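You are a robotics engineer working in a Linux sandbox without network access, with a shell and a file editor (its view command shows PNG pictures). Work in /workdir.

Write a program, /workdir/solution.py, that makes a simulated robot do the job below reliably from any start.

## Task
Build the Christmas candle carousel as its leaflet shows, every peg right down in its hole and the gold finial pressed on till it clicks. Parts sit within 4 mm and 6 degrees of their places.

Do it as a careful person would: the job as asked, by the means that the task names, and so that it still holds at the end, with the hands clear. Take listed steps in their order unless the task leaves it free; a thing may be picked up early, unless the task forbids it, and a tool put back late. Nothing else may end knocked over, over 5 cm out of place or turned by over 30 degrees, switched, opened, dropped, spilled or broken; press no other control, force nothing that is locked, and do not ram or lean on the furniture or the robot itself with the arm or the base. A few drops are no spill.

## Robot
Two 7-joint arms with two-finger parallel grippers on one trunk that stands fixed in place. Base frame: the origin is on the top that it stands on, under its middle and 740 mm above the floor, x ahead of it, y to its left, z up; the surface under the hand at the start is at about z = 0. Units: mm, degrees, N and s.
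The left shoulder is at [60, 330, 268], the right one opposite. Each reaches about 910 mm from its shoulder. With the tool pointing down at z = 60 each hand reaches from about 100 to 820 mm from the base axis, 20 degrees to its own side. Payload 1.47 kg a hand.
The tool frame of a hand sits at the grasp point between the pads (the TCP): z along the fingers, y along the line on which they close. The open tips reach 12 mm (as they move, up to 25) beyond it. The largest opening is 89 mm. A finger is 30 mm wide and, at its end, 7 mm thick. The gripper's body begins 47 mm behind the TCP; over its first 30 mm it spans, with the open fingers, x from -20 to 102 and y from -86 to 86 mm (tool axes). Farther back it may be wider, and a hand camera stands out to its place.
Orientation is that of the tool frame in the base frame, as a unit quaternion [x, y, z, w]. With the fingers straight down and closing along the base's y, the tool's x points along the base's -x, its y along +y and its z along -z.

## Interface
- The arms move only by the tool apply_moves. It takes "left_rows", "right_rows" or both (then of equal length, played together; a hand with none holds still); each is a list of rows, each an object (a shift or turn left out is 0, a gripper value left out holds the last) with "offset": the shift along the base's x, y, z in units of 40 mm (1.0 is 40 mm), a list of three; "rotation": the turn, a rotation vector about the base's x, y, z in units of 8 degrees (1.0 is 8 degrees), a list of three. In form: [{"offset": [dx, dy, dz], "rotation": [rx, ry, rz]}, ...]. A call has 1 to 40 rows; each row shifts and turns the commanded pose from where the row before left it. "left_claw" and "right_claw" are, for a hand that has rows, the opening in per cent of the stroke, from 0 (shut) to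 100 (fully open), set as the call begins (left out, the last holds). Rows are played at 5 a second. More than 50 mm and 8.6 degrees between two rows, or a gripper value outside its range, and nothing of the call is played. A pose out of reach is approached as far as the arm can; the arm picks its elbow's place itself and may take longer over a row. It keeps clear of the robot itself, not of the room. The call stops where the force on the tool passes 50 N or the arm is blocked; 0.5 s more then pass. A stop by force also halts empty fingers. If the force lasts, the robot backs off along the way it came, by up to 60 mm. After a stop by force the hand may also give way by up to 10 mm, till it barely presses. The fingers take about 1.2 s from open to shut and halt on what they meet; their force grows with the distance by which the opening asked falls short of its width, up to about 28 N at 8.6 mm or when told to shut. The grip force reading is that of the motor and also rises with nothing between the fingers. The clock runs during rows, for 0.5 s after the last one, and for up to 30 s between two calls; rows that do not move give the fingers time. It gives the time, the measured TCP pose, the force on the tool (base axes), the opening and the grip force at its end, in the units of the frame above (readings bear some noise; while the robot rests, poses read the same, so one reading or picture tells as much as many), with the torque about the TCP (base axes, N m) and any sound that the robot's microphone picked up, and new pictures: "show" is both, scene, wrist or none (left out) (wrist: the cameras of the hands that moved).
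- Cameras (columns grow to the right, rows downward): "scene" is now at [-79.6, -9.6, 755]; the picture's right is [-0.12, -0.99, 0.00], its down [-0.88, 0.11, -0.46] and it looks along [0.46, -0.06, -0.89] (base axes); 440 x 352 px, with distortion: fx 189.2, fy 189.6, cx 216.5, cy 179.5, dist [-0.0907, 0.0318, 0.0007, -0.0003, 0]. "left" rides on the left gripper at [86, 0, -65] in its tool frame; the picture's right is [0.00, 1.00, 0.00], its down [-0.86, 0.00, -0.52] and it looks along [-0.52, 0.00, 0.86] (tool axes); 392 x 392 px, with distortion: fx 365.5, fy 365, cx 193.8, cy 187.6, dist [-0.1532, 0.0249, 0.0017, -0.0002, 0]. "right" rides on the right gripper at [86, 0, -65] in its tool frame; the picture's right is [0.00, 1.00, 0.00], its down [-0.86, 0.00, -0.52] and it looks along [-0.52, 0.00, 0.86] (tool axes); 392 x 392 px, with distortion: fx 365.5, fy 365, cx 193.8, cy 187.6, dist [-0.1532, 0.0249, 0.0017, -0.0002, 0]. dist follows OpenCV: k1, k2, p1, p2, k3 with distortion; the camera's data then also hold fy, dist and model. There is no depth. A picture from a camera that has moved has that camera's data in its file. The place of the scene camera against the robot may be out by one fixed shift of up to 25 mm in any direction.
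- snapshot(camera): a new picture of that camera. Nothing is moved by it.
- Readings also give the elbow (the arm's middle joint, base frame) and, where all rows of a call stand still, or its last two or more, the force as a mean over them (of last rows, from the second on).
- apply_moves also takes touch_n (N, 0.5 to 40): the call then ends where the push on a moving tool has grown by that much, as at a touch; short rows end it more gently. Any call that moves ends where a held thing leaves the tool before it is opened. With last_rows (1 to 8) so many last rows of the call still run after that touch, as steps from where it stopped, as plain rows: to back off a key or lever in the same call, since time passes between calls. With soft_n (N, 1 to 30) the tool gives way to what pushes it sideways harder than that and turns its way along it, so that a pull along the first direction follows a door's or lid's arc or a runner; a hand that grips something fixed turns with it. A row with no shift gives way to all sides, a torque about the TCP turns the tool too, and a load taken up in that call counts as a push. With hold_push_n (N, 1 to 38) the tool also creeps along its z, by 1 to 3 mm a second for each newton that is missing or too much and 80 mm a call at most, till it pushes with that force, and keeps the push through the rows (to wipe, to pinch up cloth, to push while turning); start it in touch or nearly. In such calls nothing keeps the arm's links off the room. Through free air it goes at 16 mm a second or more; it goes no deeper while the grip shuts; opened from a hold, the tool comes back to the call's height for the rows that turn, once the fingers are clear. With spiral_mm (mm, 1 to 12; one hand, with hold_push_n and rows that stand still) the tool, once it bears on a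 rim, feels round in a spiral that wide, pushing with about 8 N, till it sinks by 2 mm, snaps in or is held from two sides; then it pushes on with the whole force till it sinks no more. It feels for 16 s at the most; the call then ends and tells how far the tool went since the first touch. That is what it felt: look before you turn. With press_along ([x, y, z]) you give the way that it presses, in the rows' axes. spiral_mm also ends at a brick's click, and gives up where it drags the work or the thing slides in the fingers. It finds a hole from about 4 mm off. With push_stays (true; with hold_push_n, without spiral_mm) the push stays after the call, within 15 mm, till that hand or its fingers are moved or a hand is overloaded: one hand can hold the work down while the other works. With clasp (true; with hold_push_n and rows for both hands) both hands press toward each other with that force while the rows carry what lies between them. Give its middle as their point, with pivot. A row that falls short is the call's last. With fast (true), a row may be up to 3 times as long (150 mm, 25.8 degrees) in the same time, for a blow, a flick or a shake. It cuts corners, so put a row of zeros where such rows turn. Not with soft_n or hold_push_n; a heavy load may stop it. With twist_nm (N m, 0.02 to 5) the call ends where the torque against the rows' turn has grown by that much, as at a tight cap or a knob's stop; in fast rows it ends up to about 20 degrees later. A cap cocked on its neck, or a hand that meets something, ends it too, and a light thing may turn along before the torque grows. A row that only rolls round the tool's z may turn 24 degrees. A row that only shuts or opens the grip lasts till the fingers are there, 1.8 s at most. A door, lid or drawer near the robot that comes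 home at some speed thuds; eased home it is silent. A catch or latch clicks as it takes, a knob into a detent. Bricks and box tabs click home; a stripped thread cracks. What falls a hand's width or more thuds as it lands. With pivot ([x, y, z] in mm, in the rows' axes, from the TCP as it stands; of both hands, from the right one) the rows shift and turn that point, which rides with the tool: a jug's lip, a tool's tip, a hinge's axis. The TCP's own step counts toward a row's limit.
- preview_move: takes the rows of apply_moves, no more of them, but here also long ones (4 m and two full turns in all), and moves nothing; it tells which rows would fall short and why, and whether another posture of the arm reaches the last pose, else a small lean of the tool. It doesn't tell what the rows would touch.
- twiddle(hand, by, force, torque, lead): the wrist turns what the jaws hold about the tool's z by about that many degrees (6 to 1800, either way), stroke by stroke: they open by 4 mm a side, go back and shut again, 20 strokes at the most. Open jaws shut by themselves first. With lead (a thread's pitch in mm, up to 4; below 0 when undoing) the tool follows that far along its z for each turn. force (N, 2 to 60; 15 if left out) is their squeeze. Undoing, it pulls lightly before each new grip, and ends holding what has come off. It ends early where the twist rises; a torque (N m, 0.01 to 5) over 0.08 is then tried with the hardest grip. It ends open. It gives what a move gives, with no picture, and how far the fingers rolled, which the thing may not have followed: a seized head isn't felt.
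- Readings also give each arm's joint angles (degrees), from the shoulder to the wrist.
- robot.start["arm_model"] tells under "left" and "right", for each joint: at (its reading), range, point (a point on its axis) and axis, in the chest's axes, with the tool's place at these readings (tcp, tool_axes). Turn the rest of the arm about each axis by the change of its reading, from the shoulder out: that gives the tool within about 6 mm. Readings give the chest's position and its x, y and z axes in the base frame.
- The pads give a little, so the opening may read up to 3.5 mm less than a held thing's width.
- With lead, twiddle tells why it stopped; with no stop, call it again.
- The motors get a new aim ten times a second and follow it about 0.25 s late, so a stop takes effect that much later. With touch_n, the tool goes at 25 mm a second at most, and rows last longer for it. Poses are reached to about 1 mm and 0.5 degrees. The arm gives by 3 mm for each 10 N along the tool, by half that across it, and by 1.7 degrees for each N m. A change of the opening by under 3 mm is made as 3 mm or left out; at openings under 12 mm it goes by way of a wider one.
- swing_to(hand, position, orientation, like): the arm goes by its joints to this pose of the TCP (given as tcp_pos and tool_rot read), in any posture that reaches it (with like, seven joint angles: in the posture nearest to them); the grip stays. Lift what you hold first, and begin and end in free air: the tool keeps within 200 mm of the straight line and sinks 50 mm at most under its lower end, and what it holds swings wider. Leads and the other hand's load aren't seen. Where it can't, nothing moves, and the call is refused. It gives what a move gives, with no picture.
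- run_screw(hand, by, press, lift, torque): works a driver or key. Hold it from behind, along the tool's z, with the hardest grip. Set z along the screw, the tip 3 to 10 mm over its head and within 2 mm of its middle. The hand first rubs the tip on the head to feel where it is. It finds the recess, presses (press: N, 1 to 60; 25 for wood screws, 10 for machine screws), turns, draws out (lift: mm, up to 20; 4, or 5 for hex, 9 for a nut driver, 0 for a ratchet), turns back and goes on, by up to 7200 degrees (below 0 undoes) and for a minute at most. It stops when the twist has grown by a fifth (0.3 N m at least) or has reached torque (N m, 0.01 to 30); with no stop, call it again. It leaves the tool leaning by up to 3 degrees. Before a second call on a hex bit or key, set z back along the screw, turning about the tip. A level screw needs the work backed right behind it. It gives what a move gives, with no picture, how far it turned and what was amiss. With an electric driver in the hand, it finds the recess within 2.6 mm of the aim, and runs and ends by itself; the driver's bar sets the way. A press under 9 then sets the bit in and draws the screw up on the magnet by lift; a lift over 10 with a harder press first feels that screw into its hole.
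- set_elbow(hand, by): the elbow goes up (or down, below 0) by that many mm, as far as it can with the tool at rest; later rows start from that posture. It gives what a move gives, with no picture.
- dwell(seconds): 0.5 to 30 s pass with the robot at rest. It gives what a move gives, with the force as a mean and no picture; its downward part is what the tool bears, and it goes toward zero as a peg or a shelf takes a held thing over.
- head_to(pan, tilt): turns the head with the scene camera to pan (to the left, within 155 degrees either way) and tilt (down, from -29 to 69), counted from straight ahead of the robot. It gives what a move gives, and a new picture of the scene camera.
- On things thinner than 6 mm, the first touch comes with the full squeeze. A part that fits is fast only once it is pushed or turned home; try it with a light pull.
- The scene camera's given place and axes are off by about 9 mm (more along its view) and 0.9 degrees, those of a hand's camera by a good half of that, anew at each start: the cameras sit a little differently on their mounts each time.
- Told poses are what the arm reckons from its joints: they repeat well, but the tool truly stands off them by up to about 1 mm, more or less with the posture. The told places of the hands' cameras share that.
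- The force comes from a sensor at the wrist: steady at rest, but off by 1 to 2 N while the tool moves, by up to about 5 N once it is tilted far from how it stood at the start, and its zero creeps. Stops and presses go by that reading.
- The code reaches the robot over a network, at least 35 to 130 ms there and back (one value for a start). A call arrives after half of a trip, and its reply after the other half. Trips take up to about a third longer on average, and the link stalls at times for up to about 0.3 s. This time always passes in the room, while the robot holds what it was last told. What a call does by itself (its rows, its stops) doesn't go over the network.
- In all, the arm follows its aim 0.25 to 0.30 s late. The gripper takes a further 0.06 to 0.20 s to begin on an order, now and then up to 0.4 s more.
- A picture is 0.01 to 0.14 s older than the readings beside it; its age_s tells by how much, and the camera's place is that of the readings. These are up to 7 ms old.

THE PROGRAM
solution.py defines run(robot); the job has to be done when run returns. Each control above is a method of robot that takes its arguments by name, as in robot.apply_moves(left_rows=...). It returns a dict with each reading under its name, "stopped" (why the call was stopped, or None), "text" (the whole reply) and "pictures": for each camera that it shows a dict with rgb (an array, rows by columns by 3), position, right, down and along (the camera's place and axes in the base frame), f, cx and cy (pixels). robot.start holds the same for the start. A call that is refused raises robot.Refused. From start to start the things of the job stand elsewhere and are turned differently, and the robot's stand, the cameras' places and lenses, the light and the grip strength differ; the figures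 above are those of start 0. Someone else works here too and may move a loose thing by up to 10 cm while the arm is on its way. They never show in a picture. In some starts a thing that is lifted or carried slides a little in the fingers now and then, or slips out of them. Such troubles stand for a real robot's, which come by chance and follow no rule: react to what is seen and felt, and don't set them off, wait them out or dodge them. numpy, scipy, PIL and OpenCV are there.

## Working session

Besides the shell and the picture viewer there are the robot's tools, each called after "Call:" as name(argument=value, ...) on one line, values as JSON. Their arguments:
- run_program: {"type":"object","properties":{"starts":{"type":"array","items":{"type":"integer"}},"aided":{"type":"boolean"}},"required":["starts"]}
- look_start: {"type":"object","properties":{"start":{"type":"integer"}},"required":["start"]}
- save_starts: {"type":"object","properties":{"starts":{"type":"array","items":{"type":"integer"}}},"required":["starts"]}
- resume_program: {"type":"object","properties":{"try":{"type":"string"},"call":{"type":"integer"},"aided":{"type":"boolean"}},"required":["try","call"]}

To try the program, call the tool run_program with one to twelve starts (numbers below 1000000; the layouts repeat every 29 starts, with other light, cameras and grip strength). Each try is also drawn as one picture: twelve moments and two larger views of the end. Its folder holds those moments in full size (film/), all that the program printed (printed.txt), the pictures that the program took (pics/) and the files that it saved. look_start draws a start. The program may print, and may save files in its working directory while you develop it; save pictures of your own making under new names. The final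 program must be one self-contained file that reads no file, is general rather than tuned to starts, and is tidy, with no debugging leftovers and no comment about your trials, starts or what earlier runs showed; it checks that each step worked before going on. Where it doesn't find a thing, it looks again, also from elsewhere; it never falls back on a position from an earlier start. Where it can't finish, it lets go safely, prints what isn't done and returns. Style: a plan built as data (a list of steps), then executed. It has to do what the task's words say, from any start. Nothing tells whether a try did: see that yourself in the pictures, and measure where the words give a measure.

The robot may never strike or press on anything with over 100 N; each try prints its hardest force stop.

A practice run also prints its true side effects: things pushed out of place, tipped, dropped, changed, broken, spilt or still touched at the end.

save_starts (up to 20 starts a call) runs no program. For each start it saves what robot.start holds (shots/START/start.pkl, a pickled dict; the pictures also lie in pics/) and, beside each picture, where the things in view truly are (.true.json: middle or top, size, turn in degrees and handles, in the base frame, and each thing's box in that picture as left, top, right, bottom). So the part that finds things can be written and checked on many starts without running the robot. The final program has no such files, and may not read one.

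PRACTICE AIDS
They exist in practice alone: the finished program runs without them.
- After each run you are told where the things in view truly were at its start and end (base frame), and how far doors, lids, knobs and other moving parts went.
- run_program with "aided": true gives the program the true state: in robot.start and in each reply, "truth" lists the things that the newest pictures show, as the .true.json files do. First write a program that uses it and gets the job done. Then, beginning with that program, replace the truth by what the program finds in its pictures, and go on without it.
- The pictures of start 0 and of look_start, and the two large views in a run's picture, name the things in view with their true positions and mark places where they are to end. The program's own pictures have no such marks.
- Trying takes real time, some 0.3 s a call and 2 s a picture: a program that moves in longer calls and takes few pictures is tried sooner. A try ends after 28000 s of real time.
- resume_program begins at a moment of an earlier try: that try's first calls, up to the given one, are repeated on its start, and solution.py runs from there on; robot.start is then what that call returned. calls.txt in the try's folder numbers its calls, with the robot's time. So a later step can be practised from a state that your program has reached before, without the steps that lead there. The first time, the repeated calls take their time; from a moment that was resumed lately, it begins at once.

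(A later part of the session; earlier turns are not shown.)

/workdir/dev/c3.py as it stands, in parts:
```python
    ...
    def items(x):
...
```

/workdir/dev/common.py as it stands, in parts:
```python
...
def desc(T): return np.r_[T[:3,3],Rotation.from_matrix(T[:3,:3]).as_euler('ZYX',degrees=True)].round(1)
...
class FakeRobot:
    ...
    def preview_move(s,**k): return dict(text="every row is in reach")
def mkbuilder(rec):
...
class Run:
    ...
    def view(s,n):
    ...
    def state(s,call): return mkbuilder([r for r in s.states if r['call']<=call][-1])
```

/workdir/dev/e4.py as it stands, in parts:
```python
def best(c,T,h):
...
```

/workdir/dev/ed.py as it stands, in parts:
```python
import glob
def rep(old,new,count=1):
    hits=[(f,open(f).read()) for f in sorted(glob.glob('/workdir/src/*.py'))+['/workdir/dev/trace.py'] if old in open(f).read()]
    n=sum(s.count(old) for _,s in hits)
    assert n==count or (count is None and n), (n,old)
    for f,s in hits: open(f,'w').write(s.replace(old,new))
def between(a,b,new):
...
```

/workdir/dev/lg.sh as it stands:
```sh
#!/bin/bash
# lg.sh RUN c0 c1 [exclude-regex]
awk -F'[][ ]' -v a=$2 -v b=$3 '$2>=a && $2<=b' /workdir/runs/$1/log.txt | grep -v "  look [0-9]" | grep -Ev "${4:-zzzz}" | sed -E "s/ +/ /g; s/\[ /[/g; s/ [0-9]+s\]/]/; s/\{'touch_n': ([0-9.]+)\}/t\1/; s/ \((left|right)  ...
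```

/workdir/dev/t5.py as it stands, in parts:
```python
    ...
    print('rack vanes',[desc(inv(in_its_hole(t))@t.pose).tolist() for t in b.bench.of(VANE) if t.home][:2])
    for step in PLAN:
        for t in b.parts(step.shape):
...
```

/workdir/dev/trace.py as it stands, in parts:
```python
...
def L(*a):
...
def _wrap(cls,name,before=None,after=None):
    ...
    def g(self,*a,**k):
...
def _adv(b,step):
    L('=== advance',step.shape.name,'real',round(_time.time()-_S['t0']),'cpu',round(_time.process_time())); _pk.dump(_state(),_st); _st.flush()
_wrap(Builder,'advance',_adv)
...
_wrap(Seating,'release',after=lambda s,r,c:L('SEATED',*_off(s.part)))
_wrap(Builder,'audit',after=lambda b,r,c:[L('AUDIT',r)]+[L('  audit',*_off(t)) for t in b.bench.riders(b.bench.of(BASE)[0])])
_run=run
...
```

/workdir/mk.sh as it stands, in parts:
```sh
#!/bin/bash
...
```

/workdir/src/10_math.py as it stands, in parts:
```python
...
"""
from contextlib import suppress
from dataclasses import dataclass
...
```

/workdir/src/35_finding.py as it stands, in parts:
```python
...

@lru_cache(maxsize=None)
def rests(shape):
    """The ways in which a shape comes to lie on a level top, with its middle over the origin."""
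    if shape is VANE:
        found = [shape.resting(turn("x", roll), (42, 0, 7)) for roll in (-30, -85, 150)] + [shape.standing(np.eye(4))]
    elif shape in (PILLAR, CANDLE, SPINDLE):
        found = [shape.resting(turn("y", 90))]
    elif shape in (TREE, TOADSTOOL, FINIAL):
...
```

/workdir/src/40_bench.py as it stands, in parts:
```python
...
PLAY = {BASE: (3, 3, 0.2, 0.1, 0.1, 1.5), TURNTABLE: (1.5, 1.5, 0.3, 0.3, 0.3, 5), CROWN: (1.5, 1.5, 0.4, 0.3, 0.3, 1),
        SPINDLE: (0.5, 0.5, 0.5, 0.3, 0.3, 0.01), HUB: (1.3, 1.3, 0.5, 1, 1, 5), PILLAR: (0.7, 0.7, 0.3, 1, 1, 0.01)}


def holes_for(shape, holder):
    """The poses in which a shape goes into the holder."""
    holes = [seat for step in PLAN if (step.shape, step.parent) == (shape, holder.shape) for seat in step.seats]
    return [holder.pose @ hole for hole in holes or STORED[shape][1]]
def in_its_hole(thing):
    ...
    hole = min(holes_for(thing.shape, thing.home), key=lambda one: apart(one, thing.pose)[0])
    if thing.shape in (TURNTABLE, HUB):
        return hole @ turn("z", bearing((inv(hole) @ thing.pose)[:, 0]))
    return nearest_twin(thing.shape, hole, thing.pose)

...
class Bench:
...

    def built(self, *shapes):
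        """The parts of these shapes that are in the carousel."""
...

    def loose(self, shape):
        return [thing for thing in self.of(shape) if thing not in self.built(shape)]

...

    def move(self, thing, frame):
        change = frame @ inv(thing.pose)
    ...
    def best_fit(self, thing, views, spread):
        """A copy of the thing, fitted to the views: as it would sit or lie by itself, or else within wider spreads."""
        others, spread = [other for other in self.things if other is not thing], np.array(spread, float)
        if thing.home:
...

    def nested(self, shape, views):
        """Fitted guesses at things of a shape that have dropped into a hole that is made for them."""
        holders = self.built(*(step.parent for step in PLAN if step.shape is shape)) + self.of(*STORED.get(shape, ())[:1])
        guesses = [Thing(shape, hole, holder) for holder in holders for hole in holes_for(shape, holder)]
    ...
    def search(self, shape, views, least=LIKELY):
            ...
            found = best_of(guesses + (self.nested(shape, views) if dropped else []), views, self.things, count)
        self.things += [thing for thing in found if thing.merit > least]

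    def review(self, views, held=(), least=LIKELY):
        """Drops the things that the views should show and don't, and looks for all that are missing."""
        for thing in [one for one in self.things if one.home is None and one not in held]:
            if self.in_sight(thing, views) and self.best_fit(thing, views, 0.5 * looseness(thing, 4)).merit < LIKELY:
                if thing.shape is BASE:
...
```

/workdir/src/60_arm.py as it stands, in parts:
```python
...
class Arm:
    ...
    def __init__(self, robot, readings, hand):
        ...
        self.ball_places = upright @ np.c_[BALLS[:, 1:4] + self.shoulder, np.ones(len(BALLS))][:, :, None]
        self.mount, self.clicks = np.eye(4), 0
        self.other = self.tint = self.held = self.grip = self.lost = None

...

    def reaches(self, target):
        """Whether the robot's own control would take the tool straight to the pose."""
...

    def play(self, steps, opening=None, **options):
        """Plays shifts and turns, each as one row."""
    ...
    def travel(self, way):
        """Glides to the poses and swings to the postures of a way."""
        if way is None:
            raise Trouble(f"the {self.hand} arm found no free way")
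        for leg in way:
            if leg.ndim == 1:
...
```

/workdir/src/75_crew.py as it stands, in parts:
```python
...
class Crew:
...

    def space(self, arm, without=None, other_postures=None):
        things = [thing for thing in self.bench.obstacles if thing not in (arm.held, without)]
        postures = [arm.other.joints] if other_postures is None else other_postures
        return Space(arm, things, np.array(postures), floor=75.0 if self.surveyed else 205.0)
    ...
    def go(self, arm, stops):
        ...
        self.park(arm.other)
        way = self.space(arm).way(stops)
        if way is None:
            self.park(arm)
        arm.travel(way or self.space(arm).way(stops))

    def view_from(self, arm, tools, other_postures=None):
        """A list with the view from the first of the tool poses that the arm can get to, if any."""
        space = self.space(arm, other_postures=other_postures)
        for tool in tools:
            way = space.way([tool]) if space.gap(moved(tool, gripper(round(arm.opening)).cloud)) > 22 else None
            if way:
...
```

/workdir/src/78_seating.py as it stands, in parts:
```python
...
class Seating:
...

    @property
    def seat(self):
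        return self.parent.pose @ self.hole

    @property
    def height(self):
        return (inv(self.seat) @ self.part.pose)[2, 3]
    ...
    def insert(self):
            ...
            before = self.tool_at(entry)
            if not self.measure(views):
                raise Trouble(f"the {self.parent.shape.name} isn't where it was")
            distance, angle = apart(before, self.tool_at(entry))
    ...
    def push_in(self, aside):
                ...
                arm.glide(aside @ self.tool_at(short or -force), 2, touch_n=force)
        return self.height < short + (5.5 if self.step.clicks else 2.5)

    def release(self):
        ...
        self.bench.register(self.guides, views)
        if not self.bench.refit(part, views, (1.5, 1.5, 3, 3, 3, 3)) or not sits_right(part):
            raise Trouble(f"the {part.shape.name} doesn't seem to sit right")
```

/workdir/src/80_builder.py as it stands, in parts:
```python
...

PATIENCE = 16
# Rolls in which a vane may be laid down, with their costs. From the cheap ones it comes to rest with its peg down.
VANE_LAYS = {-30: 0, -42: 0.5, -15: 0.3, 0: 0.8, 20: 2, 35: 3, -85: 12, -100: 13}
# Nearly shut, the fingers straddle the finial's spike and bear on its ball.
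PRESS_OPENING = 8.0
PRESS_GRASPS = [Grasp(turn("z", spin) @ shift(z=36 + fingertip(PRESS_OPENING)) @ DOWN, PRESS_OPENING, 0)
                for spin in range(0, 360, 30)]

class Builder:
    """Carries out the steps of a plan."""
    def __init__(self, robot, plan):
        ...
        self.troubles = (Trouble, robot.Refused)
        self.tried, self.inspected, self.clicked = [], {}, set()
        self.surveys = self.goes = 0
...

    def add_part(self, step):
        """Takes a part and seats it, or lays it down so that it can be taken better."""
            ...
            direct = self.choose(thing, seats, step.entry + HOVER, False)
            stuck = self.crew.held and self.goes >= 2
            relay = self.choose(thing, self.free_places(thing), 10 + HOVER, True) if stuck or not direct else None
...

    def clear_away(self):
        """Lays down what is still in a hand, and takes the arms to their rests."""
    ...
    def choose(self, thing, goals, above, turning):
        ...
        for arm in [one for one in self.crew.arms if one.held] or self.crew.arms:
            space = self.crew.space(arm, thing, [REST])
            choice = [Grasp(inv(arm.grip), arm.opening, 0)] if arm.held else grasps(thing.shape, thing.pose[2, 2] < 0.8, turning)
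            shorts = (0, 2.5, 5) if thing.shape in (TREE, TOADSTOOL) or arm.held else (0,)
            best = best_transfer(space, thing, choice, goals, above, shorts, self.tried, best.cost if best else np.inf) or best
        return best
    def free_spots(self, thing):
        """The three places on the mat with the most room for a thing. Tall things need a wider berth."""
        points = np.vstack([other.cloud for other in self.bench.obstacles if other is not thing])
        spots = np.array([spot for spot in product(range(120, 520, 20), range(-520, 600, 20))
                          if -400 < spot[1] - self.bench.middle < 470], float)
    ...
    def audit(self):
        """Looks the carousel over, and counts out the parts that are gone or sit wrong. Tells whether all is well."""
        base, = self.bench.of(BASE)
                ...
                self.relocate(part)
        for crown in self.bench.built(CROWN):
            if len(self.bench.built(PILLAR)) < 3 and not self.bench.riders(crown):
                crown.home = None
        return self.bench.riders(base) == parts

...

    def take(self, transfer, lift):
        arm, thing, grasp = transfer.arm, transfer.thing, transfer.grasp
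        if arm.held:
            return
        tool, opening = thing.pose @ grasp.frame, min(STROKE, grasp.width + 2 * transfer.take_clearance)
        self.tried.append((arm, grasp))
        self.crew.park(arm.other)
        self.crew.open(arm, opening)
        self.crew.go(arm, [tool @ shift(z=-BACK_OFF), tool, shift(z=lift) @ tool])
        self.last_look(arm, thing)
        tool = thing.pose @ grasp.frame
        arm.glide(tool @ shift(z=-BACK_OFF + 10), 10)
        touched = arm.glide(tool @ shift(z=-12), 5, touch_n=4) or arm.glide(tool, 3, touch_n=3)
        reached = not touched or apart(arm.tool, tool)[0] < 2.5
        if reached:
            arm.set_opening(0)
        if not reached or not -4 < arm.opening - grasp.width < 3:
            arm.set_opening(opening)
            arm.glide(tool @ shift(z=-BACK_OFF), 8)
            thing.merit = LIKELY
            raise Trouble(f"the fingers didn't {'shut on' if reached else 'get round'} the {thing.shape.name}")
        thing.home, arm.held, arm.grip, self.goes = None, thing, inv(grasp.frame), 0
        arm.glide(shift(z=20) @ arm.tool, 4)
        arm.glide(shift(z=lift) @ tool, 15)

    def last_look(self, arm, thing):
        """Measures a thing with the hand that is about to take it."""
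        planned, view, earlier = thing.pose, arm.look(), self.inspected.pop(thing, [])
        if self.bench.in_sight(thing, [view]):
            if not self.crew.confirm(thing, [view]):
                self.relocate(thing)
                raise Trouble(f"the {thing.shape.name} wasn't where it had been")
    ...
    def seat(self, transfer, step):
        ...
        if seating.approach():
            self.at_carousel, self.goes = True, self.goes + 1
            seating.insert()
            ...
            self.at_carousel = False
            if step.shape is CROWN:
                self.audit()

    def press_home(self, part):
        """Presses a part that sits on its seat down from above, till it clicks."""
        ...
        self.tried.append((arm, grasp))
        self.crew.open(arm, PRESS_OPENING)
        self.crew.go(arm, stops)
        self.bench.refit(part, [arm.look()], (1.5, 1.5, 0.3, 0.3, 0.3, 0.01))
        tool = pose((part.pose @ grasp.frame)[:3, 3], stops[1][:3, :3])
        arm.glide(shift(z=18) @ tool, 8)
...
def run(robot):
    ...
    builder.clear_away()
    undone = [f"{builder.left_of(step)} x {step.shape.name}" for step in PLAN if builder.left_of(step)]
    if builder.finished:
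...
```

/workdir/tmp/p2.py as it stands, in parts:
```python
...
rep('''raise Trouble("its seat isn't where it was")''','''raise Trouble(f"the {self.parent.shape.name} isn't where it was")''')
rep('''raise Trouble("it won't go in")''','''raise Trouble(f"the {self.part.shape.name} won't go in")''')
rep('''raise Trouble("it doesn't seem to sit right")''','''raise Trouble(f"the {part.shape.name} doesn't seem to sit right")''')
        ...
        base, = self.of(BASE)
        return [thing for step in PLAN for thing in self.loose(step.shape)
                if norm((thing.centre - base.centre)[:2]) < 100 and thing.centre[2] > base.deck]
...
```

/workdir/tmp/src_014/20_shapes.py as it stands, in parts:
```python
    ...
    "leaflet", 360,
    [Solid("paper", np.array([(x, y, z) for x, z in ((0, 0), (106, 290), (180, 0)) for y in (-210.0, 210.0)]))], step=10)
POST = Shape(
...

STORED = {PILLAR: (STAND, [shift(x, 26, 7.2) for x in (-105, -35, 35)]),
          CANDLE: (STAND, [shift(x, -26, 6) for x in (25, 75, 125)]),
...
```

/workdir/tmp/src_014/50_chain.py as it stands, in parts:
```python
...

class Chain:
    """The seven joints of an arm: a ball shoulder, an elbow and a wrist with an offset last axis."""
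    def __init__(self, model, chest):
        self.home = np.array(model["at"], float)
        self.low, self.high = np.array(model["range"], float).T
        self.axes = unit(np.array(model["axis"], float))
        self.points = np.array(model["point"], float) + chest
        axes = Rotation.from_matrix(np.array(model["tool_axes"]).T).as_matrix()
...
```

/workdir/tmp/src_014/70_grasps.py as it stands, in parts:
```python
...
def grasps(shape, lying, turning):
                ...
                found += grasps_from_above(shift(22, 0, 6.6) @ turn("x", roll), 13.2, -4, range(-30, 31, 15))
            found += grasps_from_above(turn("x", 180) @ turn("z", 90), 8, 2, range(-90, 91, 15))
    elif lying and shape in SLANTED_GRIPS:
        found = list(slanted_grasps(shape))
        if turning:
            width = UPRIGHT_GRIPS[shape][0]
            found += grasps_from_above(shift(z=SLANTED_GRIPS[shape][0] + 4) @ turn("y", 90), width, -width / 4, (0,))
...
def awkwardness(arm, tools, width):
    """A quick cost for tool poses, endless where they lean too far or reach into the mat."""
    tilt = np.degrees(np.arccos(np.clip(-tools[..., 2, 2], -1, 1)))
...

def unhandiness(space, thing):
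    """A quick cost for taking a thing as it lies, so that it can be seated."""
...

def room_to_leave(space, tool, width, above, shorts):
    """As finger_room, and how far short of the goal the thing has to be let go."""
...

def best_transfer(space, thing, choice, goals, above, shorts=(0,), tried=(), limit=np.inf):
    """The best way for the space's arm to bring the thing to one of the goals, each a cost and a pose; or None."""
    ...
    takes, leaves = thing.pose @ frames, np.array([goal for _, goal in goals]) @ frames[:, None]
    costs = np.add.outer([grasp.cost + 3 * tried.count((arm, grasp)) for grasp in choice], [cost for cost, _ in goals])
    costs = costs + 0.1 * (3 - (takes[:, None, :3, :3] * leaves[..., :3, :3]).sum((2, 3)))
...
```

```bash
cd /workdir/dev && W=250 ./lg.sh 016_start7 725 900 "refit|look|\. |advance|MISSING|forget| at |measure" | sed -E "s/'//g; s/, /,/g; s/\.[0-9]//g"; ./lg.sh 016_start7 757 762 "refit|look|choose|TROU"
```

```text
[726] choose vane [327 305 6 -18 -7 -82] direct 0 s -> None
[726] choose vane [327 305 6 -18 -7 -82] turning 5 s -> (right,cost,10,grasp,[22,-20,6,180,0,90],take,[-18,-7,7],leave,[352,-518,34,-30,0,48],goal,[-30,0,-42],2.
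[752] found vane 01 [341 -491 6 -24 -7 -80]
[752] choose vane [341 -491 6 -24 -7 -80] direct 0 s -> None
[752] choose vane [341 -491 6 -24 -7 -80] turning 1 s -> (right,cost,7,grasp,[24,-24,6,-165,0,90],take,[-21,7,9],leave,[355,-507,36,-48,10,49],goal,[-60,0,-42],9
[768] choose vane [341 -491 6 -24 -7 -81] direct 0 s -> None
[768] choose vane [341 -491 6 -24 -7 -81] turning 2 s -> (right,cost,8,grasp,[22,-23,6,180,0,90],take,[-24,-7,8],leave,[351,-519,36,-30,0,48],goal,[-30,0,-42],9,
[788] found vane 03 [343 -489 6 -32 -7 -80]
[788] choose vane [343 -489 6 -32 -7 -80] direct 0 s -> None
[788] choose vane [343 -489 6 -32 -7 -80] turning 2 s -> (right,cost,9,grasp,[24,-26,6,-165,0,90],take,[-30,7,9],leave,[354,-508,38,-48,10,49],goal,[-60,0,-42],9
[834] found vane 01 [374 -475 17 -85 13 -29]
[834] choose vane [374 -475 17 -85 13 -29] direct 0 s -> (right,cost,3,grasp,[13,0,29,180,15,180],take,[-78,0,-28],leave,[268,-204,242,-101,-16,-0],goal,[-101,-1,-0
[863] SEATED vane [0,-0,-0,-1,2,-2] 04 yaw -3 parent yaw -1
[873] AUDIT True
[873] audit pillar [-0,0,0,0,-0,0] 05
[873] audit pillar [-0,-0,0,0,0,0] 0
[873] audit pillar [-0,-0,-0,0,-0,0] 05
[873] audit candle [0,-0,0,-0,0,0] 09
[873] audit candle [-1,-0,-0,0,0,0] 08
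[873] audit candle [-0,-0,-0,-0,0,0] 07
[873] audit turntable [0,-0,0,-0,0,0] 07 yaw -0
[873] audit toadstool [-0,-1,-0,0,-0,0] 01 parent yaw -0
[873] audit fir tree [1,0,0,0,1,0] 04 parent yaw -0
[873] audit fir tree [-1,0,-0,0,-1,0] 05 parent yaw -0
[873] audit crown [-0,-0,0,0,0,-0] 04 yaw -0
[873] audit spindle [-0,0,0,-0,-0,-0] 0
[873] audit hub [2,-0,1,0,0,-0] 03 yaw -1
[873] audit vane [0,-0,-1,-1,1,-2] 06 yaw -3 parent yaw -1
[873] audit vane [-0,-0,-1,-0,1,-2] 06 yaw -3 parent yaw -1
[873] audit vane [0,-0,-0,2,2,-3] 04 yaw -4 parent yaw -1
[873] audit vane [0,-0,-1,0,1,-2] 09 yaw -3 parent yaw -1
[873] audit finial [-0,1,-2,1,-0,0] 05 parent yaw -1
[873] audit vane [0,-1,-0,-0,2,-2] 08 yaw -3 parent yaw -1
[873] audit vane [0,-1,-1,-1,2,-2] 0 yaw -3 parent yaw -1
[874] end real 2074 cpu 267
[757] . take/glide r [363.9 -508.3 88.4] F [0.6 1.1 -0.3] w 31.2 
[758] . take/glide r [362.3 -500.3 46.2] F [0.2 0.7 -0.2] w 31.2 t4 
[759] . take/glide r [361. -498. 35.2] F [0.2 0.7 0.2] w 31.2 t3 STOP row 5
[760] . take/set_opening r [360.2 -497.8 35.5] F [0.3 0.7 0. ] w 16.7 {'right_claw': 0.0} STOP row 1 (right hand): the force on th
[760] SOUND {'stops so far': '1, the hardest at 50 N'} take/set_opening
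[761] . recover/withdraw/glide r [362.7 -503.7 65. ] F [0.3 0.7 -0.3] w 16.7 t8 
[761] SOUND {'stops so far': '1, the hardest at 50 N'} recover/withdraw/glide
[761] === advance vane real 1820 cpu 232
[762] . make_sure_of/inspect/open/set_opening r [362.8 -503.7 64.9] F [0.4 0.8 -0.3] w 88.9 {'right_claw': 100.0} 
[762] SOUND {'stops so far': '1, the hardest at 50 N'} make_sure_of/inspect/open/set_opening
```

```bash
cd /workdir/dev && cat > ch.sh <<'EOF'
#!/bin/bash
# ch.sh RUN c0 c1 : choices and finds, rounded
awk -F'[][ ]' -v a=$2 -v b=$3 '$2>=a && $2<=b' /workdir/runs/$1/log.txt | grep -E "choose|found|TROUBLE|SEATED|forget" | grep -v "direct.*None" | python3 -c "
import sys,re
for l in sys.stdin:
    l=re.sub(r'-?\d+\.\d(?!\d)',lambda m:str(round(float(m[0]))),l); l=re.sub(r'[\s,\']+',' ',l).replace('[ ','[').replace('. ',' '); print(re.sub(r' \d+s\]',']',l,1)[:210])"
EOF
chmod +x ch.sh; ./ch.sh 016_start6 570 806
```

```text
[579] choose vane [121 210 17 -108 14 -28] direct 2 s -> ( left cost 4 grasp [17 0 30 180 -15 180] take [-116 27 -31] leave [284 -123 244 160 13 1] goal [159 -2 1] 9 5 0) 
[611] SEATED vane [1 0 0 1 3 1] 0.83 yaw 4 parent yaw 4 
[611] choose vane [486 -97 17 -102 14 -28] turning 0 s -> None 
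[611] choose vane [463 196 18 -86 14 -28] turning 0 s -> None 
[618] choose vane [364 414 6 -66 -8 -82] turning 1 s -> ( left cost 7 grasp [24 -24 7 -165 0 90] take [-64 7 8] leave [255 117 37 101 10 49] goal [90 0 -42] 9 5 0) 
[642] forget vane [227 92 2 85 -12 -58] 
[642] found vane 0.85 [228 91 6 82 -7 -81] 
[642] choose vane [486 -97 17 -102 14 -28] turning 0 s -> None 
[642] choose vane [463 196 18 -86 14 -28] turning 0 s -> None 
[642] choose vane [228 91 6 82 -7 -81] turning 6 s -> ( left cost 8 grasp [22 -23 7 180 0 90] take [82 -7 9] leave [265 126 36 120 0 48] goal [120 0 -42] 9 5 0) 
[661] forget vane [260 97 6 116 -6 -75] 
[661] found vane 0.87 [260 97 6 118 -7 -80] 
[661] choose vane [486 -97 17 -102 14 -28] turning 0 s -> None 
[661] choose vane [463 196 18 -86 14 -28] turning 0 s -> None 
[661] choose vane [260 97 6 118 -7 -80] turning 5 s -> ( left cost 8 grasp [22 -21 7 180 0 90] take [118 -7 10] leave [263 125 35 120 0 48] goal [120 0 -42] 5 5 0) 
[681] forget vane [260 95 6 114 -4 -70] 
[681] found vane 0.79 [261 96 6 117 -8 -84] 
[681] choose vane [486 -97 17 -102 14 -28] turning 0 s -> None 
[681] choose vane [463 196 18 -86 14 -28] turning 0 s -> None 
[681] choose vane [465 49 26 173 -3 -1] direct 1 s -> ( left cost 4 grasp [17 0 30 180 -15 180] take [173 12 -1] leave [322 -172 244 -83 14 -1] goal [-83 -1 -1] 9 5 0) 
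[716] TROUBLE Trouble( the left arm fell short by 15 mm and 0 degrees ) at [advance add_part seat release glide ] 
[727] choose vane [486 -97 17 -102 14 -28] turning 0 s -> None 
[727] choose vane [463 196 18 -86 14 -28] turning 0 s -> None 
[727] choose vane [261 96 6 117 -8 -84] turning 3 s -> ( left cost 6 grasp [22 -21 7 180 0 90] take [117 -8 6] leave [263 125 35 120 0 48] goal [120 0 -42] 9 5 0) 
[748] forget vane [266 101 16 120 0 -42] 
[748] found vane 0.87 [260 96 6 125 -7 -80] 
[748] choose vane [486 -97 17 -102 14 -28] turning 0 s -> None 
[748] choose vane [463 196 18 -86 14 -28] turning 0 s -> None 
[748] choose vane [260 96 6 125 -7 -80] turning 6 s -> ( left cost 8 grasp [20 -24 7 165 0 90] take [122 -22 10] leave [271 139 37 139 -10 49] goal [150 0 -42] 9 5 0) 
[767] forget vane [280 120 17 153 14 -29] 
[767] found vane 0.89 [280 120 17 153 14 -29] 
[767] choose vane [486 -97 17 -102 14 -28] turning 0 s -> None 
[767] choose vane [463 196 18 -86 14 -28] turning 0 s -> None 
[767] choose vane [280 120 17 153 14 -29] direct 2 s -> ( left cost 4 grasp [13 0 30 180 15 180] take [160 0 -28] leave [290 -158 243 -140 -15 0] goal [-140 0 0] 9 5 0) 
[795] SEATED vane [1 0 0 1 3 1] 0.84 yaw 7 parent yaw 6 
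[795] choose vane [486 -97 17 -102 14 -28] turning 0 s -> None 
[795] choose vane [463 196 18 -86 14 -28] turning 0 s -> None 
[795] forget vane [463 196 18 -86 14 -28] 
[805] found vane 0.91 [463 196 17 -86 14 -28] 
[805] TROUBLE Trouble( no hand can take the vane anywhere ) at [advance add_part ] 
[805] choose vane [486 -97 17 -102 14 -28] turning 0 s -> None <string>:4: DeprecationWarning: 'count' is passed as positional argument
```

```bash
cd /workdir/dev && sed -i "s/,l,1)/,l,count=1)/" ch.sh && cat > t10.py <<'EOF'
from common import *
from collections import Counter
R=Run('016_start6'); b=R.state(795); print([(t.shape.name,desc(t.pose).tolist(),round(float(t.merit),2)) for t in b.bench.of(LEAFLET,RACK,BASE)])
for t in b.bench.loose(VANE):
  print(desc(t.pose),[(o.shape.name,round(norm(o.cloud-t.pose[:3,3],axis=1).min())) for o in b.bench.obstacles if o is not t and norm(o.cloud-t.pose[:3,3],axis=1).min()<120])
  for a in b.crew.arms:
    sp=b.crew.space(a,t,[REST]); G=grasps(VANE,True,True)
    G=[g for g in G if np.isfinite(awkwardness(a,t.pose@g.frame,g.width))]
    G2=[g for g in G if finger_room(sp,t.pose@g.frame,g.width,(2.5,5,9))]
    print(a.hand,len(G),len(G2),sum(room_to_take(sp,t,g,45) is not None for g in G2))
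print([(n,r['where'][-30:]) for n,r in R.looks.items() if 795<r['call']<806])
EOF
python3 t10.py; grep -h "found leaflet\|MISSING leaflet" ../runs/016_start*/log.txt | awk '{print $3,$4,$5,$6,$7,$8,$9}' | uniq | head -8
```

```text
[('leaflet', [700.0, 87.8, -0.3, -179.8, -0.3, -0.5], 0.66), ('vane rack', [394.0, 169.9, -0.1, 0.0, -0.0, 0.0], 0.84), ('base', [315.9, -137.8, -0.0, 33.6, -0.0, -0.0], 0.7)]
[ 485.7  -96.7   17.1 -102.5   13.7  -27.8] [('base', 67), ('pillar', 90), ('leaflet', 39), ('turntable', 120)]
left 19 0 0
right 43 0 0
[462.7 195.8  17.6 -86.5  13.7 -27.9] [('vane rack', 33), ('leaflet', 59)]
left 44 0 0
right 28 0 0
[(162, '/look_round/overview/view_from'), (163, 'relocate/look_round/view_from'), (164, 'relocate/look_round/view_from')]
found leaflet 0.7 [474.7 325. 1. 1.5
found leaflet 0.73 [495.5 367. 1.5 -1.5
found leaflet 0.77 [519.1 375.1 2.4 0.2
found leaflet 0.66 [ 700. 87.8 -0.3
found leaflet 0.68 [464.6 63. -0.3 2.7
found leaflet 0.67 [ 701.7 158.2 0.5
```

```bash
cd /workdir/dev && python3 lk.py 016_start6 - 162 163 164
```

```text
(no output)
```

View /workdir/tmp/a.png

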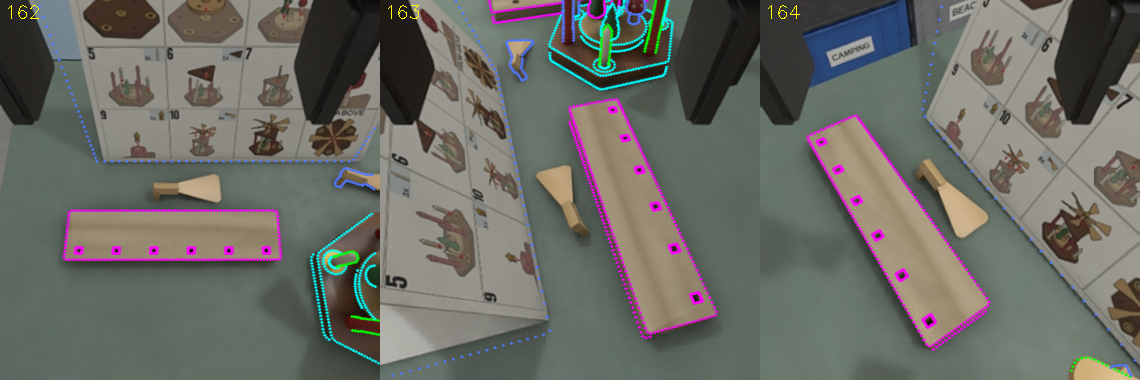

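```bash
cd /workdir
cat > src/25_plan.py <<'EOF'


# ---------------------------------------------------------------- the plan

@dataclass(eq=False)
class Clear:
    """Parts that the carousel would hem in, once it is that wide, are laid farther off."""
    shapes: tuple
    radius: float

    def __str__(self):
        return "clearing the ground round the base"


@dataclass(eq=False)
class Insert:
    """So many parts go into seats, given in the parent's frame.

    A part begins to engage at the entry height over its seat. The guides are measured to tell where the seat is.
    """
    count: int
    shape: Shape
    parent: Shape
    seats: list
    entry: float
    guides: tuple

    def __str__(self):
        return f"setting {self.count} x {self.shape.name} on the {self.parent.name}"


@dataclass(eq=False)
class Press:
    """The part is pressed down till it clicks."""
    shape: Shape

    def __str__(self):
        return f"pressing the {self.shape.name} home"


@dataclass(eq=False)
class Turn:
    """A part that turns freely is turned, by a part that sits in it, till it is that well in line with the base."""
    shape: Shape
    handles: tuple
    within: float

    def __str__(self):
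        return f"lining up the {self.shape.name}"


FIGURE_SEATS = [shift(*hole, 2) for hole in FIGURE_HOLES]
PLAN = [
    Insert(1, TURNTABLE, BASE, [shift(z=30)], entry=11, guides=(BASE,)),
    Insert(2, TREE, TURNTABLE, FIGURE_SEATS, entry=10, guides=(TURNTABLE,)),
    Insert(1, TOADSTOOL, TURNTABLE, FIGURE_SEATS, entry=10, guides=(TURNTABLE,)),
    Turn(TURNTABLE, handles=(TOADSTOOL, TREE), within=2.5),
    Clear((HUB, FINIAL), radius=95),
    Clear((VANE,), radius=125),
    Insert(3, PILLAR, BASE, [shift(*hole, 12.8) for hole in PILLAR_HOLES], entry=13, guides=(BASE,)),
    Insert(3, CANDLE, BASE, [shift(*cup, 11.2) for cup in CANDLE_CUPS], entry=15.4, guides=(BASE,)),
    Insert(1, CROWN, BASE, [shift(z=141.2)], entry=14.5, guides=(BASE, PILLAR)),
    Insert(1, SPINDLE, CROWN, [shift(z=-95)], entry=121, guides=(CROWN,)),
    Insert(1, HUB, SPINDLE, [shift(z=143.8)], entry=34, guides=(CROWN, SPINDLE)),
    Insert(1, FINIAL, HUB, [shift(z=24)], entry=10, guides=(SPINDLE, HUB)),
    Press(FINIAL),
    Insert(6, VANE, HUB, VANE_HOLES, entry=17.5, guides=(HUB,)),
    Turn(HUB, handles=(FINIAL,), within=1.5),
]
INSERTS = [step for step in PLAN if isinstance(step, Insert)]
EOF
cat > tmp/p4.py <<'EOF'
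import sys; sys.path.insert(0,'/workdir/dev')
from ed import *
# ---- shapes
rep('((0, 0), (106, 290), (180, 0))','((0, 0), (106, 290), (212, 0))')
rep('''STORED = {PILLAR''','''
@lru_cache(maxsize=None)
def envelope(radius):
    return Shape("room for the carousel", 0, [Solid("black", lathe((0, radius), (240, radius)))], step=12)


STORED = {PILLAR''')
# ---- bench
rep('for step in PLAN if (step.shape','for step in INSERTS if (step.shape')
rep('for step in PLAN if step.shape is shape))','for step in INSERTS if step.shape is shape))')
rep('for step in PLAN for thing in self.loose','for step in INSERTS for thing in self.loose')
rep('''    if thing.shape in (TURNTABLE, HUB):
        return hole @ turn("z", bearing((inv(hole) @ thing.pose)[:, 0]))
''','''    if thing.shape in ROTORS:
        return hole @ turn("z", bearing((inv(hole) @ thing.pose)[:, 0]))
    if (thing.shape, thing.home.shape) == (VANE, HUB):
        return hole @ VANE_DROOP
''')
rep('''PILLAR: (0.7, 0.7, 0.3, 1, 1, 0.01)}
''','''PILLAR: (0.7, 0.7, 0.3, 1, 1, 0.01)}
ANY_PLAY = (1.5, 1.5, 3, 3, 3, 3)
ROTORS = (TURNTABLE, HUB)
VANE_DROOP = shift(z=0.6) @ turn("y", 2)
''')
between('''        others, spread = [other for other in self.things if other is not thing], np.array(spread, float)''','''    def nested(''','''        spread, guesses = np.array(spread, float), []
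        load = [Thing(one.shape, inv(thing.pose) @ in_its_hole(one)) for one in self.turning_with(thing)]
        others = [other for other in self.things if other not in (thing, *self.turning_with(thing))]
        if thing.home:
            tries = [(in_its_hole(thing), [spread])]
        else:
            heights = [0.0] + [top.deck for top in self.of(RACK, STAND, BASE, TURNTABLE) if top is not thing]
            tries = [(at_rest(thing, heights), [np.minimum(spread, (99, 99, 0.5, 1.5, 1.5, 99))]), (thing.pose, [spread])]

        def group(frame):
            return [Thing(thing.shape, frame)] + [Thing(one.shape, frame @ one.pose) for one in load]

        for frame, spreads in tries + [(thing.pose, [2.5 * spread, spread])]:
            hinge = frame if thing.home else pose(thing.centre)
            for allowed in spreads + [0.4 * spreads[-1]]:
                frame = correction(group(frame), views, allowed, others, hinge) @ frame
            guess, *carried = group(nearest_twin(thing.shape, frame, thing.pose))
            guess.merit = likeness(guess, views, others + carried, 0.7) - 0.04 * bool(guesses)
            guesses.append(guess)
            if guess.merit > GOOD:
                break
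        return max(guesses, key=lambda one: one.merit)

    def refit(self, thing, views, spread):
        """Moves the thing to where the views show it. Tells whether they do show it there."""
        guess = self.best_fit(thing, views, spread)
        if guess.merit > LIKELY:
            self.move(thing, guess.pose)
            thing.merit = guess.merit
            for one in self.turning_with(thing):
                one.pose = in_its_hole(one)
        return guess.merit > LIKELY

    def fallen(self, views):
        """The parts of the carousel that the views should show in their seats, and don't."""
        base, = self.of(BASE)
        return [part for part in self.riders(base)
                if self.in_sight(part, views) and likeness(part, views, self.things, 0.7) < LIKELY
                and self.best_fit(part, views, ANY_PLAY).merit < LIKELY]

''')
rep('''    def built(self, *shapes):''','''    def turning_with(self, thing):
        """What sits in a part that turns freely, and so shows how that is turned."""
        return self.riders(thing) if thing.shape in ROTORS else []

    def twist(self, rotor):
        """How far a part that turns freely is out of line with the base."""
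        base, = self.of(BASE)
        return wrap(bearing((inv(base.pose) @ rotor.pose)[:, 0]), rotor.shape.period)

    def built(self, *shapes):''')
rep('''        self.things += [thing for thing in found if thing.merit > least]
''','''        self.things += [thing for thing in found if thing.merit > least]
        for base, pillar in product(self.of(BASE), found if shape is PILLAR else []):
            # Both ends look alike; a pillar that has toppled has its foot towards the base.
            if pillar.pose[2, 2] < 0.8 and (pillar.centre - base.centre) @ pillar.pose[:3, 2] < 0:
                pillar.pose = pillar.pose @ shift(z=141.3) @ DOWN
''')
# ---- arm
rep('''        self.low, self.high = np.array(model["range"], float).T
''','''        self.low, self.high = np.array(model["range"], float).T
        self.low[3] = max(self.low[3], LEAST_ELBOW_BEND)
''')
rep('''class Chain:''','''LEAST_ELBOW_BEND = 34.0


class Chain:''')
between('''    def reaches(self''','''    def play(''','''    def reaches(self, *stops):
        """Whether the robot's own control would take the tool straight through these poses."""
        steps = [difference(start, end) for start, end in zip((self.tool, *stops), stops)]
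        return "every row is in reach" in self.robot.preview_move(**self.rows(steps))["text"]

''')
rep('''        self.mount, self.clicks = np.eye(4), 0
''','''        self.mount, self.clicks, self.tried = np.eye(4), 0, []
''')
rep('''        if way is None:
            raise Trouble(f"the {self.hand} arm found no free way")
        for leg in way:''','''        for leg in way:''')
between('''        way = self.space(arm).way(stops)
        if way is None:''','''    def view_from''','''        way = self.space(arm).way(stops)
        if way is None:
            self.park(arm)
            way = self.space(arm).way(stops)
        arm.travel(way or [])
        if way is None or not arm.reaches(*stops[1:]):
            arm.tried.append(stops[1])
            raise Trouble(f"the {arm.hand} arm found no free way")

''')
rep('''    def space(self, arm, without=None, other_postures=None):
        things = [thing for thing in self.bench.obstacles if thing not in (arm.held, without)]
''','''    def space(self, arm, without=(), other_postures=None, besides=()):
        things = [thing for thing in (*self.bench.obstacles, *besides) if thing not in (arm.held, *without)]
''')
# ---- grasps
rep('''            found += grasps_from_above(turn("x", 180) @ turn("z", 90), 8, 2, range(-90, 91, 15))
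''','''            found += grasps_from_above(turn("x", 180) @ turn("z", 90), 8, 2, range(-90, 91, 15))
            for roll in (-150, -130, -40, 25, 40, 55, 120):
                width = 12 * abs(np.cos(np.radians(roll))) + 13.2 * abs(np.sin(np.radians(roll)))
                found += grasps_from_above(shift(17, 0, 6.6) @ turn("x", roll), width, -6.5, (-30, -15, 0, 15, 30), 8)
''')
between('''    """A quick cost for tool poses''','''def unhandiness''','''    """A quick cost for tool poses: higher near those that were tried, endless where they lean too far or meet the mat."""
    tilt = np.degrees(np.arccos(np.clip(-tools[..., 2, 2], -1, 1)))
    reach = norm((tools[..., :3, 3] - 240 * tools[..., :3, 2] - arm.shoulder)[..., :2], axis=-1)
    lowest = (tools[..., 2, :3] @ box_corners(gripper_boxes(width, width + 6)).T).min(-1) + tools[..., 2, 3]
    cost = (tilt / 35) ** 2 + ((reach - 400) / 220) ** 2
    for tried in arm.tried:
        off = (tools - tried)[..., :3, :] ** 2
        cost = cost + (off[..., 3].sum(-1) < 50 ** 2) * (0.7 + 3 * np.exp(-4 * off[..., :3].sum((-1, -2))))
    return np.where((tilt < 65) & (lowest > 1) & (reach < 730), cost, np.inf)


''')
rep('''shorts=(0,), tried=(), limit=np.inf):''','''shorts, limit):''')
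rep('''[grasp.cost + 3 * tried.count((arm, grasp)) for grasp in choice]''','''[grasp.cost for grasp in choice]''')
rep('''def room_to_leave(''','''def can_take(space, thing, above):
    """Whether the space's arm has room for a sound grasp on the thing."""
    return any(grasp.cost + awkwardness(space.arm, thing.pose @ grasp.frame, grasp.width) < 8
               and room_to_take(space, thing, grasp, above) for grasp in grasps(thing.shape, thing.pose[2, 2] < 0.8, True))


def room_to_leave(''')
# ---- seating
rep('''        raise Trouble(f"the {self.part.shape.name} won't go in")''','''        arm.tried.append(self.tool_at(0))
        raise Trouble(f"the {self.part.shape.name} won't go in")''')
rep('''            if not self.measure(views):
                raise Trouble(f"the {self.parent.shape.name} isn't where it was")''','''            if not self.measure(views) or self.bench.fallen(views):
                raise Trouble("the carousel isn't as it was")''')
rep('''(5.5 if self.step.clicks else 2.5)''','''(5.5 if self.part.shape is FINIAL else 2.5)''')
between('''        if not self.bench.refit(part, views, (1.5, 1.5, 3, 3, 3, 3))''',None,'''        if not self.bench.refit(part, views, ANY_PLAY) or not sits_right(part) or self.bench.fallen(views):
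            raise Trouble(f"the carousel looks wrong after setting the {part.shape.name}")
''')
# ---- builder
between('''PATIENCE = 16''','''# Nearly shut''','''PATIENCE = 16
# Roll and pitch in which a vane may be laid down, with a cost. From the cheap ones it comes to rest with its peg down.
VANE_LAYS = {(-28, 12): 0, (-15, 11): 0.3, (0, 8): 0.8, (20, 4): 2, (35, 1): 3, (-82, -6): 12, (-100, -6): 13, (150, 0): 16}
''')
between('''        self.tried, self.inspected, self.clicked''','''    def add_part''','''        self.actions = {Clear: self.clear, Insert: self.add_part, Press: self.press_home, Turn: self.line_up}
        self.inspected, self.clicked, self.passed, self.goes = {}, set(), set(), Counter()
        self.surveys = self.pushes = 0
        self.at_carousel = self.finished = False

    def left_of(self, step):
        if isinstance(step, Insert):
            return step.count - len(self.bench.built(step.shape))
        if isinstance(step, Press):
            return self.clicked.isdisjoint(self.bench.built(step.shape))
        return step not in self.passed

    def build(self):
        """Works till the carousel has been seen complete, or till many goes in a row have added nothing to it."""
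        chore, fewest, idle = self.crew.rise, np.inf, 0
        while not self.finished and idle < PATIENCE:
            try:
                chore()
                chore, idle = self.proceed, idle + 1
            except self.troubles as trouble:
                print(trouble)
                chore, idle = self.recover, idle + (chore == self.recover)
            left = sum(self.left_of(step) for step in self.plan)
            if left < fewest:
                fewest, idle = left, 0
                for arm in self.crew.arms:
                    arm.tried.clear()

    def proceed(self):
        """Goes on with the first step that isn't done. Clearing and lining up don't hold up the rest for long."""
        steps = [step for step in self.plan
                 if self.left_of(step) and not (isinstance(step, (Clear, Turn)) and self.goes[step] >= 6)]
        if not self.crew.surveyed:
            self.crew.first_survey()
        elif steps:
            self.advance(steps[0])
        else:
            self.finished = self.audit()

    def advance(self, step):
        """Does the next thing that the step needs, once nothing else is in a hand or lies loose on the carousel."""
        wanted = step.shape if isinstance(step, Insert) else None
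        strays = [thing for thing in self.crew.held or self.bench.strays() if thing.shape is not wanted]
        self.goes[step] += 1
        if strays:
            self.put_aside(strays[0])
        else:
            self.actions[type(step)](step)

    def clear(self, step):
        base, = self.bench.of(BASE)
        room, parts = Thing(envelope(step.radius), base.pose), self.bench.of(*(one.shape for one in INSERTS))
        spaces = [self.crew.space(arm, parts, [REST], [room]) for arm in self.crew.arms]
        for thing in self.bench.loose(*step.shapes):
            if norm(thing.centre - base.centre) < 300 and not any(can_take(space, thing, 50) for space in spaces):
                self.make_sure_of(thing)
                transfer = self.choose(thing, self.free_places(thing), 20 + HOVER, True)
                if transfer:
                    self.take(transfer, 20 + HOVER)
                    return self.lay_down(transfer)
        self.passed.add(step)

''')
rep('''from contextlib''','''from collections import Counter\nfrom contextlib''')
rep('''    def loose(self, shape):
        return [thing for thing in self.of(shape) if thing not in self.built(shape)]''','''    def loose(self, *shapes):
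        return [thing for thing in self.of(*shapes) if thing not in self.built(*shapes)]''')
rep('''self.crew.held and self.goes >= 2''','''self.crew.held and self.pushes >= 2''')
rep('''self.crew.space(arm, thing, [REST])''','''self.crew.space(arm, [thing], [REST])''',2)
rep('''shorts, self.tried, best.cost''','''shorts, best.cost''')
rep('''        points = np.vstack([other.cloud for other in self.bench.obstacles if other is not thing])
''','''        points = np.vstack([other.cloud for other in self.bench.obstacles + self.bench.reserved if other is not thing])
''')
rep('''        spaces = [self.crew.space(arm, [thing], [REST]) for arm in self.crew.arms]''','''        spaces = [self.crew.space(arm, [thing], [REST], self.bench.reserved) for arm in self.crew.arms]''')
rep('''    def move(self, thing''','''    @property
    def reserved(self):
        """The room that the whole carousel will take."""
        return [Thing(envelope(125), base.pose) for base in self.of(BASE)]

    def move(self, thing''')
between('''        """Looks the carousel over, and counts''','''        for crown in self.bench.built(CROWN)''','''        """Looks the carousel over, and looks for the parts that have fallen out of it. Tells whether none has."""
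        base, = self.bench.of(BASE)
        views = self.crew.look_at_carousel()
        if not self.bench.register(self.bench.built(BASE, *ROTORS), views):
            self.bench.follow_base(base, self.crew.look_round(base.centre))
        fallen = self.bench.fallen(views)
        for part in fallen:
            self.bench.write_off(part)
        for part in fallen:
            if self.bench.missing(part.shape):
                self.relocate(part)
''')
rep('''        return self.bench.riders(base) == parts''','''        return not fallen''')
between('''    def take(self, transfer, lift):''','''    def last_look''','''    def take(self, transfer, lift):
        arm, thing = transfer.arm, transfer.thing
        if not arm.held:
            self.shut_on(transfer, lift)
            thing.home, arm.held, arm.grip, self.pushes = None, thing, inv(transfer.grasp.frame), 0
            arm.glide(shift(z=20) @ arm.tool, 4)
            arm.glide(shift(z=lift - 20) @ arm.tool, 15)

    def shut_on(self, transfer, lift):
        arm, thing, grasp = transfer.arm, transfer.thing, transfer.grasp
        tool, opening = thing.pose @ grasp.frame, min(STROKE, grasp.width + 2 * transfer.take_clearance)
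        arm.tried.append(tool)
        self.crew.park(arm.other)
        self.crew.open(arm, opening)
        self.crew.go(arm, [tool @ shift(z=-BACK_OFF), tool, shift(z=lift) @ tool])
        self.last_look(arm, thing)
        tool = thing.pose @ grasp.frame
        arm.glide(tool @ shift(z=-BACK_OFF + 10), 10)
        touched = arm.glide(tool @ shift(z=-12), 5, touch_n=4) or arm.glide(tool, 3, touch_n=3)
        reached = not touched or apart(arm.tool, tool)[0] < 2.5
        if touched:
            arm.glide(arm.tool @ shift(z=-1.6))
        if reached:
            arm.set_opening(0)
        if not reached or not -6 < arm.opening - grasp.width < 3:
            arm.set_opening(opening)
            arm.glide(tool @ shift(z=-BACK_OFF), 8)
            thing.merit = LIKELY
            raise Trouble(f"the fingers didn't {'shut on' if reached else 'get round'} the {thing.shape.name}")

''')
rep('''            self.at_carousel, self.goes = True, self.goes + 1''','''            self.at_carousel, self.pushes = True, self.pushes + 1''')
rep('''            if step.shape is CROWN:
                self.audit()
''','')
between('''    def press_home(self''','''        self.crew.open(arm, PRESS_OPENING)''','''    def line_up(self, step):
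        """Takes hold of a part that sits in the one to be turned, and leads it round."""
        rotor, = self.bench.built(step.shape)
        if abs(self.bench.twist(rotor)) < step.within:
            return self.passed.add(step)
        transfers = [self.choose(handle, [(0, handle.pose)], 10, False) for handle in self.bench.built(*step.handles)]
        if not any(transfers):
            raise Trouble(f"no hand can get at the {rotor.shape.name}")
        transfer = min(filter(None, transfers), key=lambda one: one.cost)
        arm, self.at_carousel = transfer.arm, True
        self.shut_on(transfer, 10)
        try:
            for _ in range(3):
                if not self.bench.register([rotor], [arm.look()]) or abs(self.bench.twist(rotor)) < step.within / 2:
                    break
                arm.glide(rotor.pose @ turn("z", -self.bench.twist(rotor)) @ inv(rotor.pose) @ arm.tool, 1.5, touch_n=4)
        finally:
            arm.let_go(transfer.take_clearance)
        arm.glide(arm.tool @ shift(z=-BACK_OFF), 6)
        self.at_carousel = not self.bench.register([rotor], [arm.look()])
        if self.at_carousel:
            raise Trouble(f"the {rotor.shape.name} isn't as it was")

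    def press_home(self, step):
        """Presses a part that sits on its seat down from above, till it clicks."""
        part, = self.bench.built(step.shape)
        ways = [(awkwardness(arm, tool, PRESS_OPENING) + apart(arm.tool, tool)[1] / 180, arm, tool)
                for arm in self.crew.arms for tool in part.pose @ PRESS_TOOLS]
        for _, arm, tool in sorted(ways, key=lambda way: way[0]):
            stops = [shift(z=BACK_OFF) @ tool, tool]
            if self.crew.space(arm, [part], [REST]).postures(stops):
                break
        else:
            raise Trouble(f"no hand can get over the {part.shape.name}")
        arm.tried.append(tool)
''')
rep('''        tool = pose((part.pose @ grasp.frame)[:3, 3], stops[1][:3, :3])''','''        tool = pose((part.pose @ PRESS_TOOLS[0])[:3, 3], tool[:3, :3])''')
between('''PRESS_GRASPS = ''','''class Builder''','''PRESS_TOOLS = np.array([turn("z", spin) @ shift(z=36 + fingertip(PRESS_OPENING)) @ DOWN for spin in range(0, 360, 30)])


''')
between('''    undone = [f"''',None,'''    undone = [str(step) for step in PLAN if builder.left_of(step)] + ["the last check"] * (not builder.finished)
    print("not done: " + ", ".join(undone) if undone else "the carousel is built")
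''')
rep('clear_away','leave',2)
rep('''lambda b,step''' if 0 else '''L('=== advance',step.shape.name,''','''L('=== advance',step,''')
rep('''_wrap(Builder,'audit',after=lambda b,r,c:[L('AUDIT',r)]+[L('  audit',*_off(t)) for t in b.bench.riders(b.bench.of(BASE)[0])])''',
'''_wrap(Builder,'audit',after=lambda b,r,c:L('AUDIT',r,[round(float(b.bench.twist(t)),1) for t in b.bench.built(*ROTORS)]))
_wrap(Bench,'fallen',after=lambda b,r,c,v:r and L('FALLEN',[t.shape.name for t in r],[x.n for x in v]))
_wrap(Bench,'twist',after=lambda b,r,c,t:'line_up' in _where() and L('  twist',t.shape.name,round(float(r),1)))''')
EOF
python3 tmp/p4.py && ./mk.sh dev/trace.py && cd dev && sed -i 's/for step in PLAN:/for step in INSERTS:/; /rack vanes/d' t5.py && cat > t13.py <<'EOF'
from common import *
for name in sys.argv[1:]:
    R=Run(name); b=mkbuilder(R.states[0]); V=[R.view(n) for n,r in R.looks.items() if 'overview' in r['where'] and 'first' in r['where']]
    for t in b.bench.of(LEAFLET): b.bench.forget(t)
    b.bench.search(LEAFLET,V); out=[(desc(t.pose)[[0,1,3]].tolist(),round(float(t.merit),2)) for t in b.bench.of(LEAFLET)]
    b.make_sure_of=lambda t:out.append(('hemmed',t.shape.name,t.centre.round().tolist(),bool(t.home))); b.take=lambda *a:0
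    def lay(tr): out.append((tr.arm.hand,round(float(tr.cost),1),desc(tr.goal).round().tolist())); tr.thing.pose=tr.goal; tr.thing.home=None; tr.thing.pose=at_rest(tr.thing,[0])
    b.lay_down=lay; t0=time.time()
    for s in PLAN[4:6]:
        for k in range(4):
            if s not in b.passed: b.clear(s)
    print(name,round(time.time()-t0),*out)
EOF
(python3 t13.py 014_start0 014_start1 016_start2 014_start3 016_start4 > ../tmp/o1 2>&1 & python3 t13.py 016_start5 016_start6 016_start7 016_start8 > ../tmp/o2 2>&1; wait); cat ../tmp/o1 ../tmp/o2 | sed 's/\.0//g' | cut -c1-520
```

```text
2502 solution.py
014_start0 2 ([725.9, 59.1, 175.5], 0.6)
Traceback (most recent call last):
  File "/workdir/dev/t13.py", line 11, in <module>
    if s not in b.passed: b.clear(s)
                          ~~~~~~~^^^
  File "/workdir/src/80_builder.py", line 76, in clear
    transfer = self.choose(thing, self.free_places(thing), 20 + HOVER, True)
                                  ~~~~~~~~~~~~~~~~^^^^^^^
  File "/workdir/src/80_builder.py", line 176, in free_places
    lays = [(cost, turn("x", roll), rests(VANE)[0]) for roll, cost in VANE_LAYS.items()]
                   ~~~~^^^^^^^^^^^
  File "/workdir/src/10_math.py", line 42, in turn
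    result[[i, i, j, j], [i, j, i, j]] = c, -s, s, c
    ~~~~~~^^^^^^^^^^^^^^^^^^^^^^^^^^^^
ValueError: shape mismatch: value array of shape (4,2) could not be broadcast to indexing result of shape (4,)
Traceback (most recent call last):
  File "/workdir/dev/t13.py", line 11, in <module>
    if s not in b.passed: b.clear(s)
                          ~~~~~~~^^^
  File "/workdir/src/80_builder.py", line 76, in clear
    transfer = self.choose(thing, self.free_places(thing), 20 + HOVER, True)
                                  ~~~~~~~~~~~~~~~~^^^^^^^
  File "/workdir/src/80_builder.py", line 176, in free_places
    lays = [(cost, turn("x", roll), rests(VANE)[0]) for roll, cost in VANE_LAYS.items()]
                   ~~~~^^^^^^^^^^^
  File "/workdir/src/10_math.py", line 42, in turn
    result[[i, i, j, j], [i, j, i, j]] = c, -s, s, c
    ~~~~~~^^^^^^^^^^^^^^^^^^^^^^^^^^^^
ValueError: shape mismatch: value array of shape (4,2) could not be broadcast to indexing result of shape (4,)
```

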